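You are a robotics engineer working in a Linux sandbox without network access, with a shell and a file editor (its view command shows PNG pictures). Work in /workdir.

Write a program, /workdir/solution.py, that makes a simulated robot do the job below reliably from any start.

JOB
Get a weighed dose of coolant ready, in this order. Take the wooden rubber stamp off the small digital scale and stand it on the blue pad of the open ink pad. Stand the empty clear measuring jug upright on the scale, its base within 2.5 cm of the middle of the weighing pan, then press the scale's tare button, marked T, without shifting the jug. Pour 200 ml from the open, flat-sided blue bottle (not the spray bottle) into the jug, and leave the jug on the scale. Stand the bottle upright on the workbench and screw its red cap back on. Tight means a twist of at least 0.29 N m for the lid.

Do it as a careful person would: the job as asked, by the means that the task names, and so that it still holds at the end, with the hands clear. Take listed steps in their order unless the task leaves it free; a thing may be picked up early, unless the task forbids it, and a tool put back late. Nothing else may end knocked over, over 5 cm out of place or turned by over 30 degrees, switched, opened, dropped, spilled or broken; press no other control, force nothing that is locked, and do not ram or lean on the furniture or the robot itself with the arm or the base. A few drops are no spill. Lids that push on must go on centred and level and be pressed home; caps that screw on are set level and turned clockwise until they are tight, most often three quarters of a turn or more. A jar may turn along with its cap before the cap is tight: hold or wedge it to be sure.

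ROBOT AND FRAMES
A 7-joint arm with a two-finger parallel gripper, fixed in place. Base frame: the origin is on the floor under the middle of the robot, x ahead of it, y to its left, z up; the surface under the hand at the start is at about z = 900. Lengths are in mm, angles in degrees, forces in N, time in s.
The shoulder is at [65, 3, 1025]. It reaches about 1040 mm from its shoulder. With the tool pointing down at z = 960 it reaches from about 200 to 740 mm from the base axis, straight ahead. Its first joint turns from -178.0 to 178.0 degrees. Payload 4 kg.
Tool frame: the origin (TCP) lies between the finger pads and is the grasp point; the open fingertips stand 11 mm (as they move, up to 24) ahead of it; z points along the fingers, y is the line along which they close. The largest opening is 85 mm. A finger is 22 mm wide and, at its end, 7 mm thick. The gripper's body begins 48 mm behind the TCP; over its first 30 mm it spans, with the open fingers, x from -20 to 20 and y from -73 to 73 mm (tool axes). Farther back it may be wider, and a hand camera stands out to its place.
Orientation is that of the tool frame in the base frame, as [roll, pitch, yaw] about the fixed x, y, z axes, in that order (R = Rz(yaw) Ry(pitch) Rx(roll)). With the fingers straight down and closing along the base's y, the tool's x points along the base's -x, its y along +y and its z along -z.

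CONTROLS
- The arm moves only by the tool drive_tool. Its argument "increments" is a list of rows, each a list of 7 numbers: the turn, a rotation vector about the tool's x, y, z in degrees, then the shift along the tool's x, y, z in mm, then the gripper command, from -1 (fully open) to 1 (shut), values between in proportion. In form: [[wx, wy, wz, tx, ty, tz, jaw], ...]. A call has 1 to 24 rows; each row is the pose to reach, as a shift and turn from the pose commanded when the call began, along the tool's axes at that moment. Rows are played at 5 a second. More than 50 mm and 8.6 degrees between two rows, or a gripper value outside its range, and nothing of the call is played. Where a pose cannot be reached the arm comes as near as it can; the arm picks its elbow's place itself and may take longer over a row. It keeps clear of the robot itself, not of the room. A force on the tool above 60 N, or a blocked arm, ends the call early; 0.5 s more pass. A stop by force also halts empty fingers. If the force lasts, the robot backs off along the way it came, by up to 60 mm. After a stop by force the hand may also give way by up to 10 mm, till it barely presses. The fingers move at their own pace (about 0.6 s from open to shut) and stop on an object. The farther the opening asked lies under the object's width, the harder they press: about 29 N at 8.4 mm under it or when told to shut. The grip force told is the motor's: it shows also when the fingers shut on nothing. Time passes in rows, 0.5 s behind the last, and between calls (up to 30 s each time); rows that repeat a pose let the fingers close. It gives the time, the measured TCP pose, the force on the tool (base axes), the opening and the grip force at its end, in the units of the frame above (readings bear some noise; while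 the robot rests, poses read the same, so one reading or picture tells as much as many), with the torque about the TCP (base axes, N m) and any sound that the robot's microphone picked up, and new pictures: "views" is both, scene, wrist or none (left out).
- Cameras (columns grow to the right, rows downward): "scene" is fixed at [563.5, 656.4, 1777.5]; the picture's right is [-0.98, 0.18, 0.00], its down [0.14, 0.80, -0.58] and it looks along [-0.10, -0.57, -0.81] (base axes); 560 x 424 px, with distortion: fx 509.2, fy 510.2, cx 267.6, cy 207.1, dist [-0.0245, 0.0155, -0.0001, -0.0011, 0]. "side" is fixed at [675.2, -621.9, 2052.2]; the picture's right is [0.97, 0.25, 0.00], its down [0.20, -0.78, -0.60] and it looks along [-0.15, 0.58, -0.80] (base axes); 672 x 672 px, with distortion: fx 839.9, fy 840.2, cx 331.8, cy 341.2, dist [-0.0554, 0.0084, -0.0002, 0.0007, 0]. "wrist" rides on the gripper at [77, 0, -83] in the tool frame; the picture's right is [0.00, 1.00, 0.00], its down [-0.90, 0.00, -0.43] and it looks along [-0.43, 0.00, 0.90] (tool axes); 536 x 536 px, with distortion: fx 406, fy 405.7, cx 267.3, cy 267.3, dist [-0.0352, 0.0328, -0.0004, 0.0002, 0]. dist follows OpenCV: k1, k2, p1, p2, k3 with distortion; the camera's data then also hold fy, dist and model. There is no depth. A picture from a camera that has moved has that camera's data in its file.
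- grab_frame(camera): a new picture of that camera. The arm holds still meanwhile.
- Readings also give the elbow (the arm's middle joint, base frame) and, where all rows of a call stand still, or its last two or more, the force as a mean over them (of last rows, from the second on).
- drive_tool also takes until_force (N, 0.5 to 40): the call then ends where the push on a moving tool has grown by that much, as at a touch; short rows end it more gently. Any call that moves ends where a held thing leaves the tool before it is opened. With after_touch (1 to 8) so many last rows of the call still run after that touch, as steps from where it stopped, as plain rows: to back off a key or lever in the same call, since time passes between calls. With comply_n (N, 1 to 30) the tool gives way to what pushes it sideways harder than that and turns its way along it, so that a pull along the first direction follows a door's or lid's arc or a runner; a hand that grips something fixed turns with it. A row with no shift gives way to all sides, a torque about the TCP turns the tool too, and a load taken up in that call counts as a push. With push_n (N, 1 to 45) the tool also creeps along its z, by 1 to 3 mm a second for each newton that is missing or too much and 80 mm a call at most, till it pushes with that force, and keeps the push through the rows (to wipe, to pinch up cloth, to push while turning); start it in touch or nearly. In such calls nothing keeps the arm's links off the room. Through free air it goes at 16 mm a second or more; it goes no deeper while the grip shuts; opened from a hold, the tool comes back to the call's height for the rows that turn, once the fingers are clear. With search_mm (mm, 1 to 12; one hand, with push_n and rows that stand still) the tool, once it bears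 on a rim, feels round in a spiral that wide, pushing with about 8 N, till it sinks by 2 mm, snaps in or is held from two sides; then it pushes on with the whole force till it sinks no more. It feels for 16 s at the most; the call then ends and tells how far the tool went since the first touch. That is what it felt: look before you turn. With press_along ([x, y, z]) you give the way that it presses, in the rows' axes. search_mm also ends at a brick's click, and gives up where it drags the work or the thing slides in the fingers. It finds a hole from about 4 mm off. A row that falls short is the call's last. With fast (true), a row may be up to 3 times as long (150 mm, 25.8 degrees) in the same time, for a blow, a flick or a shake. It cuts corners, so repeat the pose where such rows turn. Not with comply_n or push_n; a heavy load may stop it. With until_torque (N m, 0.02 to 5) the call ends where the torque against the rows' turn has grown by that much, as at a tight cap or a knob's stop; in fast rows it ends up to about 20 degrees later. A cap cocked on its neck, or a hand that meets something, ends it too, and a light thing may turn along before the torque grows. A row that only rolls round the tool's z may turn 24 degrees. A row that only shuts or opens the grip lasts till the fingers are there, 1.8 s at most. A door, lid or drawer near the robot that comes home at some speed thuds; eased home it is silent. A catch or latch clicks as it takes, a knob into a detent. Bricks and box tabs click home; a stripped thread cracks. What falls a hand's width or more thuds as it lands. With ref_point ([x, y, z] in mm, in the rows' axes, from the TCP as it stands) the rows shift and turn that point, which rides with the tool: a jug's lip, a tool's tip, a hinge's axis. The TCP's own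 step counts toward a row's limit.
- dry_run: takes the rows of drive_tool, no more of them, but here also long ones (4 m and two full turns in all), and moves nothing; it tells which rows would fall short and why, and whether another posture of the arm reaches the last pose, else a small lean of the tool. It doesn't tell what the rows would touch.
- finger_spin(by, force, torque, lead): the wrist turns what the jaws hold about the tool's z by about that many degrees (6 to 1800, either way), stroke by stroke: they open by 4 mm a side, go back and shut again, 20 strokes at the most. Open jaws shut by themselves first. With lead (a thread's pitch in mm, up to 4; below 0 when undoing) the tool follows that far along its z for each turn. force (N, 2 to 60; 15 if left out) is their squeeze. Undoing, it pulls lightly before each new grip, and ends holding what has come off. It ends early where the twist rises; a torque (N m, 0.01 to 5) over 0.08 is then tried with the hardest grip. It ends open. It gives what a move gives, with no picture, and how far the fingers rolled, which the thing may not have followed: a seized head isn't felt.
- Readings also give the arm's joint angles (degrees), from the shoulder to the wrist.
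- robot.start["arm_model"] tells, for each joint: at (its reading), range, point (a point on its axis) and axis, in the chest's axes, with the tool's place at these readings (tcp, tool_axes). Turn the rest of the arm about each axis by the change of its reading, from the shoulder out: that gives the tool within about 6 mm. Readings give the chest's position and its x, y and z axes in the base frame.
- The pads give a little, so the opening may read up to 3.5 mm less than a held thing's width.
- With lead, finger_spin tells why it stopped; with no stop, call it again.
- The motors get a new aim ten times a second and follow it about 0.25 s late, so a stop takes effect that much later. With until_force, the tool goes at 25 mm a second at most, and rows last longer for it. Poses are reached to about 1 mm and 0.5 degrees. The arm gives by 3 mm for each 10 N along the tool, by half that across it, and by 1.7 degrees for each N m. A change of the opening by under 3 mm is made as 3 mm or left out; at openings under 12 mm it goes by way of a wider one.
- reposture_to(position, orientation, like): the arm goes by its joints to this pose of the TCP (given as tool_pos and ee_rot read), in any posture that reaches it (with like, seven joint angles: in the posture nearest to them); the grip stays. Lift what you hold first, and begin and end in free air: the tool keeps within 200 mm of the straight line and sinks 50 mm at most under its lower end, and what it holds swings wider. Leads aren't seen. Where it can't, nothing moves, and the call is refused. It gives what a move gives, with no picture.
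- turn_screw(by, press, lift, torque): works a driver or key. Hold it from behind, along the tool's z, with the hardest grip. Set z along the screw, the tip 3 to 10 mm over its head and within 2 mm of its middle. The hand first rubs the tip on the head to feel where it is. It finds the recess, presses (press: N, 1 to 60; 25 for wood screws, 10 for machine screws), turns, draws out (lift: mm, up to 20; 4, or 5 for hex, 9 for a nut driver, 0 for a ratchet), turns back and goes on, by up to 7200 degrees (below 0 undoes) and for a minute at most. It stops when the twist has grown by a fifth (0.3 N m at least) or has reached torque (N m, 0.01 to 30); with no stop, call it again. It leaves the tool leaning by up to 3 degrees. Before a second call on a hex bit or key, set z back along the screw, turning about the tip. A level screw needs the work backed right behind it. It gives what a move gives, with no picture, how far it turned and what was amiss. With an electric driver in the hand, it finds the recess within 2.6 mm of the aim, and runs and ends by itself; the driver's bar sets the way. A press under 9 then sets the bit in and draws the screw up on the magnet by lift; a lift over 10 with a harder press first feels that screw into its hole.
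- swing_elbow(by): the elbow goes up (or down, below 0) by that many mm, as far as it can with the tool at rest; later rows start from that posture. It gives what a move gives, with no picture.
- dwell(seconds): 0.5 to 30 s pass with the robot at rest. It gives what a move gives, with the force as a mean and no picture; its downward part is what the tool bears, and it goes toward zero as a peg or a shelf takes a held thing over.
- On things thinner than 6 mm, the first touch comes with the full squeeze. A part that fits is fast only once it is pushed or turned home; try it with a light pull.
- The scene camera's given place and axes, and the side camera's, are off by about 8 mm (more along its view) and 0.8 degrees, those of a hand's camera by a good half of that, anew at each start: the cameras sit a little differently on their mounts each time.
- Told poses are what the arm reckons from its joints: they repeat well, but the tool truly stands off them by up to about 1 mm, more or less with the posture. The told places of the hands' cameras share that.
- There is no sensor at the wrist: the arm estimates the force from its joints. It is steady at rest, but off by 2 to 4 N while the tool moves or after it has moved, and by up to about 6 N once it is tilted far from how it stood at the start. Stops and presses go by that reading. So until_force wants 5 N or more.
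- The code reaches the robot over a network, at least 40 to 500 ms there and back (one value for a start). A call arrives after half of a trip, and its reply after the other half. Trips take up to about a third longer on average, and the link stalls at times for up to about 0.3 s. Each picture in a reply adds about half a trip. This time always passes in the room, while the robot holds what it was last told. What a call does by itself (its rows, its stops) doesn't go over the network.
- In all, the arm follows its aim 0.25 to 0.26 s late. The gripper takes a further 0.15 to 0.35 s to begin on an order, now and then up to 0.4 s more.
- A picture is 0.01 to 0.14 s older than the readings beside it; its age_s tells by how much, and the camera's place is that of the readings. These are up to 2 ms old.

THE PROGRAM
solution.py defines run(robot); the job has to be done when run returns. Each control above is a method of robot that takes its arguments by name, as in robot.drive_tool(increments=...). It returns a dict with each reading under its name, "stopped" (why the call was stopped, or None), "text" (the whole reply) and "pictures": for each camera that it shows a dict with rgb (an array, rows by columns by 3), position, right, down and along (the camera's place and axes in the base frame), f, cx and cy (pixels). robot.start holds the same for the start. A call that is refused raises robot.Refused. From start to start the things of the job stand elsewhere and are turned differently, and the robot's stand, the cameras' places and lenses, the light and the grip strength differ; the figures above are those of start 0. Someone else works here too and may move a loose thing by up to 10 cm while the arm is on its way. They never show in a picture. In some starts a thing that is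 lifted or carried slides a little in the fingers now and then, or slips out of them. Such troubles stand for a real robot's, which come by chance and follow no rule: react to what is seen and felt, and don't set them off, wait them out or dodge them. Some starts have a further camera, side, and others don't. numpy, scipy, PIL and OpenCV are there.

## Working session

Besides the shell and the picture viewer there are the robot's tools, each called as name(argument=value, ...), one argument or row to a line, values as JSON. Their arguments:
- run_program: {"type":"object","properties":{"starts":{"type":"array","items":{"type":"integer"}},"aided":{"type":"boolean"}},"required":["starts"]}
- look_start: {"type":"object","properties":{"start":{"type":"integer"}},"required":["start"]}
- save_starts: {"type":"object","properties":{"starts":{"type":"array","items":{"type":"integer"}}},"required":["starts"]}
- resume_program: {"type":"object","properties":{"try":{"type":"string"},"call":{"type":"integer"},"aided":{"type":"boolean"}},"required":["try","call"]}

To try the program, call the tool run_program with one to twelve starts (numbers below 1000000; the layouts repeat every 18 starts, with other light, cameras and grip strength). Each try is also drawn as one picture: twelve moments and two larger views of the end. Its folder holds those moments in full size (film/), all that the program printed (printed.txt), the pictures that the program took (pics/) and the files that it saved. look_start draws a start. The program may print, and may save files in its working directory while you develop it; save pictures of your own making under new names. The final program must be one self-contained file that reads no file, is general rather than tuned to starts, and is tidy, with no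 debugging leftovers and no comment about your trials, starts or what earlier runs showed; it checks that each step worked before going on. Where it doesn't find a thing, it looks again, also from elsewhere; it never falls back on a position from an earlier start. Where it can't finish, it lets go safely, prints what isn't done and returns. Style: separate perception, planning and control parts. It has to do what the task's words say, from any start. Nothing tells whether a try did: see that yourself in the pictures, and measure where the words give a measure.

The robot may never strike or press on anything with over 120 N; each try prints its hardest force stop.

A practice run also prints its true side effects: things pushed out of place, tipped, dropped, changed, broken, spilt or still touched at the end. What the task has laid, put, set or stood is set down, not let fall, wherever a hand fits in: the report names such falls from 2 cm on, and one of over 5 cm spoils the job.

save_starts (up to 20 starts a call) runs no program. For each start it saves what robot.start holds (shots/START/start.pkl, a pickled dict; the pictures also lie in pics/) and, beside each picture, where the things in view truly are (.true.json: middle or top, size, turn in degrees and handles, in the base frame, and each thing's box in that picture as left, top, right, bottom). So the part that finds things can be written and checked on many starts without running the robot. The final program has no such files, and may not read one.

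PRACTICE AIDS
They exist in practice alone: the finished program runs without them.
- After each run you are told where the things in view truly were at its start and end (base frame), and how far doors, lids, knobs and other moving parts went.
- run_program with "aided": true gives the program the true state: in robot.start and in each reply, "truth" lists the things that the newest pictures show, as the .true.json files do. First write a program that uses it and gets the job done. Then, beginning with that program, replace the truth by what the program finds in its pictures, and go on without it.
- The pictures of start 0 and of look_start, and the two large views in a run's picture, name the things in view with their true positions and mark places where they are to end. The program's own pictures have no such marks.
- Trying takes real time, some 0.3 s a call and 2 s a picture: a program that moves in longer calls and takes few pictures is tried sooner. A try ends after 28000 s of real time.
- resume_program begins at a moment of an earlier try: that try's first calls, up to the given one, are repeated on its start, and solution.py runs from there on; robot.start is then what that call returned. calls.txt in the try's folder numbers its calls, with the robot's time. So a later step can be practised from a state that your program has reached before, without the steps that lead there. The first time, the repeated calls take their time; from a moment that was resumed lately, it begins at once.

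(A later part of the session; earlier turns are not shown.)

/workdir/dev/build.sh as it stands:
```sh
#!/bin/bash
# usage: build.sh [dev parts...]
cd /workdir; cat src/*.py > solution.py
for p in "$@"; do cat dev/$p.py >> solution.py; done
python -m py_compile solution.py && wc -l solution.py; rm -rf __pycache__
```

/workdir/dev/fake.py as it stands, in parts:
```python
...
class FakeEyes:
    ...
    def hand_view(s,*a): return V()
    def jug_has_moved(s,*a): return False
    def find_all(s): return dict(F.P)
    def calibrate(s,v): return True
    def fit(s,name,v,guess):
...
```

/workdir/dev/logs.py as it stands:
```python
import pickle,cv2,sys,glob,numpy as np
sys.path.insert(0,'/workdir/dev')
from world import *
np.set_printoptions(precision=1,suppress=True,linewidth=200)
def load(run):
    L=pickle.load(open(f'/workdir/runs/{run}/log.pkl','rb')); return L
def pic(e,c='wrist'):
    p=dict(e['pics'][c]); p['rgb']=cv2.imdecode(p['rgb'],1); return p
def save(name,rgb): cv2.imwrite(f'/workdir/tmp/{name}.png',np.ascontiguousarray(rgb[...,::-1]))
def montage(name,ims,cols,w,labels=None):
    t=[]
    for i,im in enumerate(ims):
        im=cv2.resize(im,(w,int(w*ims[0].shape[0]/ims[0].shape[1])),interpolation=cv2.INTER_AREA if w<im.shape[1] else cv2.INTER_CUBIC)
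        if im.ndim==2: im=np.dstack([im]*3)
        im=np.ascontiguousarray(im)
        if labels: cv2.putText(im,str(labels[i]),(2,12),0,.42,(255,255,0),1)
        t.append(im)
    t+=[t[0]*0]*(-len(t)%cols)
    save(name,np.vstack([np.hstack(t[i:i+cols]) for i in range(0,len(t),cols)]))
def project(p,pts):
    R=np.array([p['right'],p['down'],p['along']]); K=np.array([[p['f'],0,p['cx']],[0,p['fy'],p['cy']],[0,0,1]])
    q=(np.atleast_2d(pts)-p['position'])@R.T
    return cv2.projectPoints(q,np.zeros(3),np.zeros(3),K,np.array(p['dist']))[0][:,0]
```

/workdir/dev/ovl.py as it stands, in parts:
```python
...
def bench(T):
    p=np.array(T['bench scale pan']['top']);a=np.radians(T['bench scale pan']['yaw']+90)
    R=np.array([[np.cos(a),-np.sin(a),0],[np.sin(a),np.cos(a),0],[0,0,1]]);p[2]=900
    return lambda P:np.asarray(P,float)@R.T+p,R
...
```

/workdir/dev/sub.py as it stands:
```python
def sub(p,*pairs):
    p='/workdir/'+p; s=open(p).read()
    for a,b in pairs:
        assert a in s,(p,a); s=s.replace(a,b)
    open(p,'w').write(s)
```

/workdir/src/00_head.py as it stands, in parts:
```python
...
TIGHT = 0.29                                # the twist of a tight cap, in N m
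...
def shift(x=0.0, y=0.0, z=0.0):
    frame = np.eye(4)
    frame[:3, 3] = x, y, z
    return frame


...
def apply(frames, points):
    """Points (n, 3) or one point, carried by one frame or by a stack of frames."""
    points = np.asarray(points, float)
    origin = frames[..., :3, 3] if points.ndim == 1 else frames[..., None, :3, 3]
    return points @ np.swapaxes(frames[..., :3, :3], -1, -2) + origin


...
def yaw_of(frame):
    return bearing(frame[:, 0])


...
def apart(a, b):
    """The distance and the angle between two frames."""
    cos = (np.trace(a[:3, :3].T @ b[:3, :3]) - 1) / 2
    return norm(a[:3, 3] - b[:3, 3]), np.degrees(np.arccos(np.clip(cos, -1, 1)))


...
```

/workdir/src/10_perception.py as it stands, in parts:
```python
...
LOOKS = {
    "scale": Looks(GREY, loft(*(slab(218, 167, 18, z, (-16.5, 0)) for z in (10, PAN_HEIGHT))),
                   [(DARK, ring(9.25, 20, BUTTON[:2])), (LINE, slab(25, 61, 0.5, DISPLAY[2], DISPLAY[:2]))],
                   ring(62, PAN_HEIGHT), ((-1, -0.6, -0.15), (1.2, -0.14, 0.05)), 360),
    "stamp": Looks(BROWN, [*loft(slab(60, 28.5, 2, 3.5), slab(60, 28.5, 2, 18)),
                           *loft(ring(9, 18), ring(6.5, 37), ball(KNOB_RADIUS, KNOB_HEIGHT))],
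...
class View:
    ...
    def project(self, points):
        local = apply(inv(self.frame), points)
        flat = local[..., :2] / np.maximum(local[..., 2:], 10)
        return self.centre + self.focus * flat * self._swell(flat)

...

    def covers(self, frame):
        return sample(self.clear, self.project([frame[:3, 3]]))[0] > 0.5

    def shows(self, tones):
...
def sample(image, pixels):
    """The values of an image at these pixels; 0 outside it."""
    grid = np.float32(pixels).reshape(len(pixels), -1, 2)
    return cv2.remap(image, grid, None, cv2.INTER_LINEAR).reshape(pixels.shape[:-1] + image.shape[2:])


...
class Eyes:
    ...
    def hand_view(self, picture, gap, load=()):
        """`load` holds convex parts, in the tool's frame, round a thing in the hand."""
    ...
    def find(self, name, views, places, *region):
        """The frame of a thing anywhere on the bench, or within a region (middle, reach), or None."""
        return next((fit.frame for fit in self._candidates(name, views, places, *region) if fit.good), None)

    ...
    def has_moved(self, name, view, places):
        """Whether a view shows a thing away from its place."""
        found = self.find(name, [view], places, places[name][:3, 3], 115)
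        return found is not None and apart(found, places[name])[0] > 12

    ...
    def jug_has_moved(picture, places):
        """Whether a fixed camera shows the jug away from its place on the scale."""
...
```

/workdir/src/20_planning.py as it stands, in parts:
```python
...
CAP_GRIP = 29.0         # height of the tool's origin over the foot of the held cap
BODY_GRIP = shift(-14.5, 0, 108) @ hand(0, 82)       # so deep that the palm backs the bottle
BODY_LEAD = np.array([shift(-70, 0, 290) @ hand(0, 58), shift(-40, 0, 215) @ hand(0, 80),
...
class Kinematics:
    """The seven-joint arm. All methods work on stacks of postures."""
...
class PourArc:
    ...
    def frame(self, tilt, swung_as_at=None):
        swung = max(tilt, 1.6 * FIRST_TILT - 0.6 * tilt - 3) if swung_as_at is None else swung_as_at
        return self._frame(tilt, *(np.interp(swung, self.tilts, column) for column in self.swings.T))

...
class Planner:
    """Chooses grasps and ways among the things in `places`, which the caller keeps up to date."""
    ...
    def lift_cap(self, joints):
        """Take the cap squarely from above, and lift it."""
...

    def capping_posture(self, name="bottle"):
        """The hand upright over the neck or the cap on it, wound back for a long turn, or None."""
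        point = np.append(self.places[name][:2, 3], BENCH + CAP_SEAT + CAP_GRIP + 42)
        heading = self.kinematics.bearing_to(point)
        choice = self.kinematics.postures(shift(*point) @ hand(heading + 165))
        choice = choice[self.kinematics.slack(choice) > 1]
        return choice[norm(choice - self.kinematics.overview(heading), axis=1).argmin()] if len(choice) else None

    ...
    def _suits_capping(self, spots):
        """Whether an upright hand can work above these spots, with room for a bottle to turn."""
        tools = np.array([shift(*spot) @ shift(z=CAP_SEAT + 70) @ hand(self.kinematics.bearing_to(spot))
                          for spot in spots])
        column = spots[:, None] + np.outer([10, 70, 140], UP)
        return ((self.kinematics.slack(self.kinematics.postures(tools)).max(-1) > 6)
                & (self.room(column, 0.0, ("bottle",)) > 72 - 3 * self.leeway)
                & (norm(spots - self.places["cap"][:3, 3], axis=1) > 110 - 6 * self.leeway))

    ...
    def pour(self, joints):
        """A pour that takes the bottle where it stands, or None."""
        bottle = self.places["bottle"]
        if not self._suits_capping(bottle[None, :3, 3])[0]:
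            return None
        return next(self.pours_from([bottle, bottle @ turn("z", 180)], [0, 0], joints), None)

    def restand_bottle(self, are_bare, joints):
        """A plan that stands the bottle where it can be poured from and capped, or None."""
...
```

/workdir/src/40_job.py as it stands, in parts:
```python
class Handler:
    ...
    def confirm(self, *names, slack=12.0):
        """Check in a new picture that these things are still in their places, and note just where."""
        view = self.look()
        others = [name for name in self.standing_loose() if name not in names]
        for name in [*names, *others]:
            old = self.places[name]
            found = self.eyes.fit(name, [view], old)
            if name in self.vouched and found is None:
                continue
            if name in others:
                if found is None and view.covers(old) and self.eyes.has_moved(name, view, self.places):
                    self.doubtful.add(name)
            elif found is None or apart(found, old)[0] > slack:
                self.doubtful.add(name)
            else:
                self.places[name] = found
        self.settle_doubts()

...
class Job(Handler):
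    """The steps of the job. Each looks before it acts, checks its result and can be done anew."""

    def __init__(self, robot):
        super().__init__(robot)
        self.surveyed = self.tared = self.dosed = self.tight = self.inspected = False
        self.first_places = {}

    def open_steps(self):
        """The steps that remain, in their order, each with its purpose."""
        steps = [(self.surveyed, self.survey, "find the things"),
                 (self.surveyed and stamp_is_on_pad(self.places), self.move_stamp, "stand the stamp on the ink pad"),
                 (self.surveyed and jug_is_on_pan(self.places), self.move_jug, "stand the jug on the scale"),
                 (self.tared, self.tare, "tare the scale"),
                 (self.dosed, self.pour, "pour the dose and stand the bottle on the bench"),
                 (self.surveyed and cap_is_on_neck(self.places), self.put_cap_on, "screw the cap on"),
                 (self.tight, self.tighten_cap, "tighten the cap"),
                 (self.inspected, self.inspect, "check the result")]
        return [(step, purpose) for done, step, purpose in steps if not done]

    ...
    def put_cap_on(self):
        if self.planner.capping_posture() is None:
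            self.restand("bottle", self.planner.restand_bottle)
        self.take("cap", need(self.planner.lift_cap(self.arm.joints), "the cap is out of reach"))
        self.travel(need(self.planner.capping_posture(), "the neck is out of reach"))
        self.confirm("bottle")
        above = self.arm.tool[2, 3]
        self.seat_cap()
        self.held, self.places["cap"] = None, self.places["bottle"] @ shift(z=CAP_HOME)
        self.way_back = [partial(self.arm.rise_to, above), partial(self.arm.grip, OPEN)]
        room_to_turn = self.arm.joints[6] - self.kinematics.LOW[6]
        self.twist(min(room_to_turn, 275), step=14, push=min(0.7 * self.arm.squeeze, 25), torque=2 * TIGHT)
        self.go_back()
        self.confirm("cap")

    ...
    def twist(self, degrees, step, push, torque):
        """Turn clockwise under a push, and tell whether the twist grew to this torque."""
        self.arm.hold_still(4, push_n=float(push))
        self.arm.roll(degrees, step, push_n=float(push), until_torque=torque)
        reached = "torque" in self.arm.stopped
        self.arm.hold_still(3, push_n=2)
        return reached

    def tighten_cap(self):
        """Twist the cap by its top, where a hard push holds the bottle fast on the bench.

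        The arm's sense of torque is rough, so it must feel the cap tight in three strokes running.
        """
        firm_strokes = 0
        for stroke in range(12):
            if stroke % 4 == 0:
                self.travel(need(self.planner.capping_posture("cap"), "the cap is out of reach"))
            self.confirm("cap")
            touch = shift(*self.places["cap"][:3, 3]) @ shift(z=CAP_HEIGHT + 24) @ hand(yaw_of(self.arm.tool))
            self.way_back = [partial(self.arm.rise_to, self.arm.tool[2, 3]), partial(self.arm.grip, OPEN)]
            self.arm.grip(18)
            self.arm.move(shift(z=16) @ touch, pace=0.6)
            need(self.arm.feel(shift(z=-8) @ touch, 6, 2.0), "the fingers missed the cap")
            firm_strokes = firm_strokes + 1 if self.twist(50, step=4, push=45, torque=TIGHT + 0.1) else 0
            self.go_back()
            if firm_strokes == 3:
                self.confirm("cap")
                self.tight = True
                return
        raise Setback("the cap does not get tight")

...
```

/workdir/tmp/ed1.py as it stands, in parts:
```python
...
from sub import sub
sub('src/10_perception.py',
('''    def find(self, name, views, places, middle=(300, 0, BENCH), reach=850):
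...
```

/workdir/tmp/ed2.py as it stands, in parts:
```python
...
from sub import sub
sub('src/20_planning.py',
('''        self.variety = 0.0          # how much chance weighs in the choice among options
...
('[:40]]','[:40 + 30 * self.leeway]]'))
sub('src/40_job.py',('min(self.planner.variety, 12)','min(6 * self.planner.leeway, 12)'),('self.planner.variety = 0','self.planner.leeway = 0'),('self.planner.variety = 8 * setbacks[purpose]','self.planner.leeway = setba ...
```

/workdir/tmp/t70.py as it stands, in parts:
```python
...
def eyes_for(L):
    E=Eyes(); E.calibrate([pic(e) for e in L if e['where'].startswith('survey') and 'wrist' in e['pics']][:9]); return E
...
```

View /workdir/tmp/m.png

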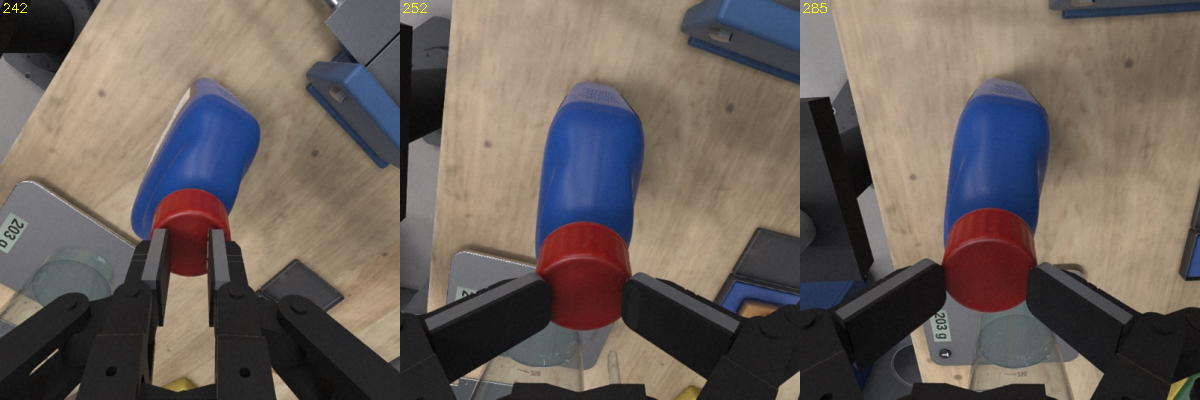

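```bash
cd /workdir && cp -r src tmp/src_0930 && python - <<'E'
import sys; sys.path.insert(0,'dev')
from sub import sub
sub('src/10_perception.py',("""    def covers(self, frame):
        return sample(self.clear, self.project([frame[:3, 3]]))[0] > 0.5
""","""    def covers(self, points):
        return bool((sample(self.clear, self.project(points)) > 0.5).all())
"""),("""        \"\"\"Whether a view shows a thing away from its place.\"\"\"
        found = self.find(name, [view], places, places[name][:3, 3], 115)
""","""        \"\"\"Whether a view shows a thing's place, and the thing away from it.\"\"\"
        if not view.covers(apply(places[name], [(0, 0, 0), LOOKS[name].probes.mean(0)])):
            return False
        found = self.find(name, [view], places, places[name][:3, 3], 115)
"""))
sub('src/40_job.py',("if found is None and view.covers(old) and self.eyes.has_moved","if found is None and self.eyes.has_moved"),
("""        self.surveyed = self.tared = self.dosed = self.tight = self.inspected = False
""","""        self.surveyed = self.tared = self.dosed = self.inspected = False
        self.firm_strokes = 0
"""),("(self.tight, self.tighten_cap,","(self.firm_strokes >= self.FIRM_STROKES, self.tighten_cap,"),
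("so it must feel the cap tight in three strokes running.","so it must feel the cap tight in several strokes."),
("""        firm_strokes = 0
        for stroke""","""        for stroke"""),
("firm_strokes = firm_strokes + 1 if self.twist(50, step=4, push=45, torque=TIGHT + 0.1) else 0","self.firm_strokes += self.twist(50, step=4, push=45, torque=TIGHT + 0.1)"),
("""            if firm_strokes == 3:
                self.confirm("cap")
                self.tight = True
""","""            if self.firm_strokes >= self.FIRM_STROKES:
                self.confirm("cap")
"""),
("""can be done anew.\"\"\"

""","""can be done anew.\"\"\"

    FIRM_STROKES = 3

"""),
("""        if self.planner.capping_posture() is None:
            self.restand""","""        if self.planner.capping_posture() is None or self.planner.bottle_crowds_cap(self.arm.joints):
            self.restand"""))
sub('src/20_planning.py',("""BODY_GRIP = shift(-14.5""","""CAP_BERTH = 110.0       # how far from the cap the bottle must stand for the hand to pass
BODY_GRIP = shift(-14.5"""),("> 110 - 6 * self.leeway))","> CAP_BERTH - 6 * self.leeway))"),
("""    def capping_posture(self""","""    def bottle_crowds_cap(self, joints):
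        return apart(self.places["bottle"], self.places["cap"])[0] < CAP_BERTH and self.lift_cap(joints) is None

    def capping_posture(self"""))
sub('dev/fake.py',("    def jug_has_moved(s,*a): return False\n","    def jug_has_moved(s,*a): return False\n    def has_moved(s,*a): return False\n"))
E
grep -E "pour/(restand|take|recover)|recover|confirm \{" runs/028_start50/trace.txt | grep -E "grip|confirm \{|recover" | cut -c1-150 | tail -14
cat > tmp/t72.py <<'E'
import sys; sys.path.insert(0,'/workdir/tmp')
from t70 import *
for s,items in ((50,[(42,'stamp'),(67,'stamp')]),(53,[(247,'stamp')]),(61,[(85,'stamp')])):
    L=load(f'028_start{s}'); E=eyes_for(L)
    for i,n in items:
        e=L[i]; print(s,i,E.has_moved(n,E.hand_view(pic(e),e['rep']['finger_gap']),e['places']))
    if s==50:
        i=max(i for i,e in enumerate(L) if 'pour/restand' in e['where']); K=Kinematics(L[0]['rep']['chest position']); q=np.array(L[i]['rep']['joint angles'])
        pl=Planner(K,dict(L[i+1]['places'])); print([pl.pour(q) is not None for _ in range(10)])
    if s==61:
        i=min(i for i,e in enumerate(L) if 'put_cap_on' in e['where']); K=Kinematics(L[0]['rep']['chest position']); q=np.array(L[i-1]['rep']['joint angles'])
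        pl=Planner(K,dict(L[i]['places'])); first=next(e['places'] for e in L if e['where'].startswith('move_stamp'))
        p=pl.restand_bottle(partial(E.bench.bare,known=[first[o][:3,3] for o in('bottle','jug')]),q)
        print(pl.bottle_crowds_cap(q),pl.places['bottle'][:3,3],p and p.way[-1][:3,3])
E
python tmp/t72.py
```

```text
## confirm {'bottle': 1.3} 
119 pour/take/grip/hold_still 252.1 drive_ p[411.5, -274.4, 1007.2] F[-5.2, -3.0, -0.9] Mz0.49 gap 57.4/29.2 q[51, -92, 85, 125, 33, 23, 57] 
## confirm {'bottle': 1.6} 
## confirm {'cap': 1.5} 
## confirm {'cap': 1.1} 
## confirm {'bottle': 1.7} 
## confirm {'cap': 2.7} 
## confirm {'cap': 1.3} 
## confirm {'cap': 1.0} 
## confirm {'cap': 1.3} 
## confirm {'cap': 1.0} 
## confirm {'cap': 1.9} 
## confirm {'cap': 1.3} 
## confirm {'cap': 0.8} 
50 42 False
50 67 False
[True, True, True, True, True, True, True, True, True, True]
53 247 False
61 85 False
True [324.1 371.7 900. ] [324.1 346.7 900. ]
```

```bash
cd /workdir && grep -E "pour/restand" runs/028_start50/trace.txt | grep -E "grip" | cut -c1-150; cat > tmp/t73.py <<'E'
import sys; sys.path.insert(0,'/workdir/tmp')
from t70 import *
L=load('028_start50'); E=eyes_for(L); K=Kinematics(L[0]['rep']['chest position'])
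first=next(e['places'] for e in L if e['where'].startswith('move_stamp'))
bare=partial(E.bench.bare,known=[first[o][:3,3] for o in('bottle','jug')])
I=[min(i for i,e in enumerate(L) if 'pour/restand' in e['where'])-1]+[i for i,e in enumerate(L) if e['where'].endswith('pour/restand/transfer/confirm/look')]
for i in I:
    q=np.array(L[i]['rep']['joint angles']); pl=Planner(K,dict(L[i+1]['places']))
    print(i,pl.places['bottle'][:2,3],round(yaw_of(pl.places['bottle'])),pl._suits_capping(pl.places['bottle'][None,:3,3]),[pl.pour(q) is not None for _ in range(5)])
    for _ in range(3):
        p=pl.restand_bottle(bare,q); print('   ',p and (p.way[-1][:2,3],round(yaw_of(p.way[-1]))))
E
python tmp/t73.py
```

```text
82 pour/restand/transfer/take/come_up/grip/hold_still 181.0 drive_ p[222.4, -516.3, 1107.3] F[-0.6, -2.5, -1.3] Mz0.11 gap 65.4/0.0 q[-77, 28, 3, 60, 
88 pour/restand/transfer/take/grip/hold_still 190.6 drive_ p[424.7, -268.1, 1123.7] F[-1.7, -0.9, 0.3] Mz0.16 gap 33.8/30.4 q[-38, 10, 0, 82, -2, 75, 
94 pour/restand/transfer/release/grip/hold_still 203.9 drive_ p[424.3, -269.4, 1123.8] F[-2.4, -1.4, -1.6] Mz0.09 gap 65.7/0.1 q[-49, 16, -6, 74, -10,
102 pour/restand/transfer/take/grip/hold_still 220.7 drive_ p[423.2, -270.0, 1124.3] F[-0.4, -1.0, 0.7] Mz0.2 gap 33.8/29.7 q[-36, 10, 2, 82, -2, 76, 
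108 pour/restand/transfer/release/grip/hold_still 231.5 drive_ p[423.2, -269.8, 1124.5] F[-1.7, -2.9, -1.3] Mz0.13 gap 65.7/0.1 q[-32, 10, 4, 82, 1, 7
81 [ 425.4 -269. ] 150 [ True] [False, False, False, False, False]
    (array([ 425.4, -269. ]), -150)
    (array([ 425.4, -269. ]), -150)
    (array([ 425.4, -269. ]), -150)
96 [ 424. -271.] -150 [ True] [False, False, False, False, False]
    (array([ 424., -271.]), -165)
    (array([ 424., -271.]), -165)
    (array([ 424., -271.]), -165)
110 [ 424.6 -271. ] 14 [ True] [True, True, True, True, True]
    (array([ 424.6, -271. ]), 15)
    (array([ 424.6, -271. ]), 15)
    (array([ 424.6, -271. ]), 15)
```

```bash
cd /workdir && dev/build.sh && awk 'length>120 {print FILENAME":"FNR": "length}' solution.py; (timeout 560 python dev/fake.py 0 1 2 3 4 5 6 7 8 > tmp/fa.txt 2>&1 & timeout 560 python dev/fake.py 9 10 11 12 13 14 15 16 17 > tmp/fb.txt 2>&1; wait); cat tmp/fa.txt tmp/fb.txt | grep -v "scale shows" | cut -c1-60; grep -nE "open\(|pickle|truth|imwrite|print\(" solution.py
```

```text
1912 solution.py
== 0 time 333 worst (23, 'hand', 0, 211) ['restand bottle', 
== 1 time 340 worst (23, 'hand', 0, 217) ['restand bottle', 
== 2 time 309 worst (23, 'hand', 0, 186) [(1, 95)] {'bottle'
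== 3 time 349 worst (23, 'hand', 29, 163) ['restand bottle',
== 4 time 338 worst (23, 'hand', 0, 208) ['restand bottle', 
== 5 time 344 worst (23, 'hand', 0, 218) ['restand bottle', 
== 6 time 344 worst (23, 'hand', 0, 212) ['restand bottle', 
== 7 time 342 worst (17, 'arm', 27, 32) ['restand bottle', (
== 8 time 342 worst (23, 'hand', 0, 207) ['restand bottle', 
== 9 time 323 worst (23, 'arm', 0, 0) ['restand bottle', (1,
== 10 time 341 worst (19, 'arm', 0, 236) ['restand bottle', 
== 11 time 342 worst (23, 'hand', 0, 211) ['restand bottle',
== 12 time 362 worst (21, 'arm', 29, 179) ['restand bottle',
== 13 time 342 worst (23, 'hand', 0, 219) ['restand bottle',
== 14 time 343 worst (22, 'hand', 1, 213) ['restand bottle',
== 15 time 335 worst (23, 'hand', 0, 207) ['restand bottle',
== 16 time 328 worst (23, 'hand', 0, 208) ['restand bottle',
== 17 time 352 worst (23, 'hand', 0, 218) ['restand bottle',
1702:                print(f"While backing off: {setback}.")
1795:        print(f"The scale shows {doser.pour()} g.")
1889:                print(f"Setback: {setback}.")
1912:        print(f"Not done: {purpose}.")
```

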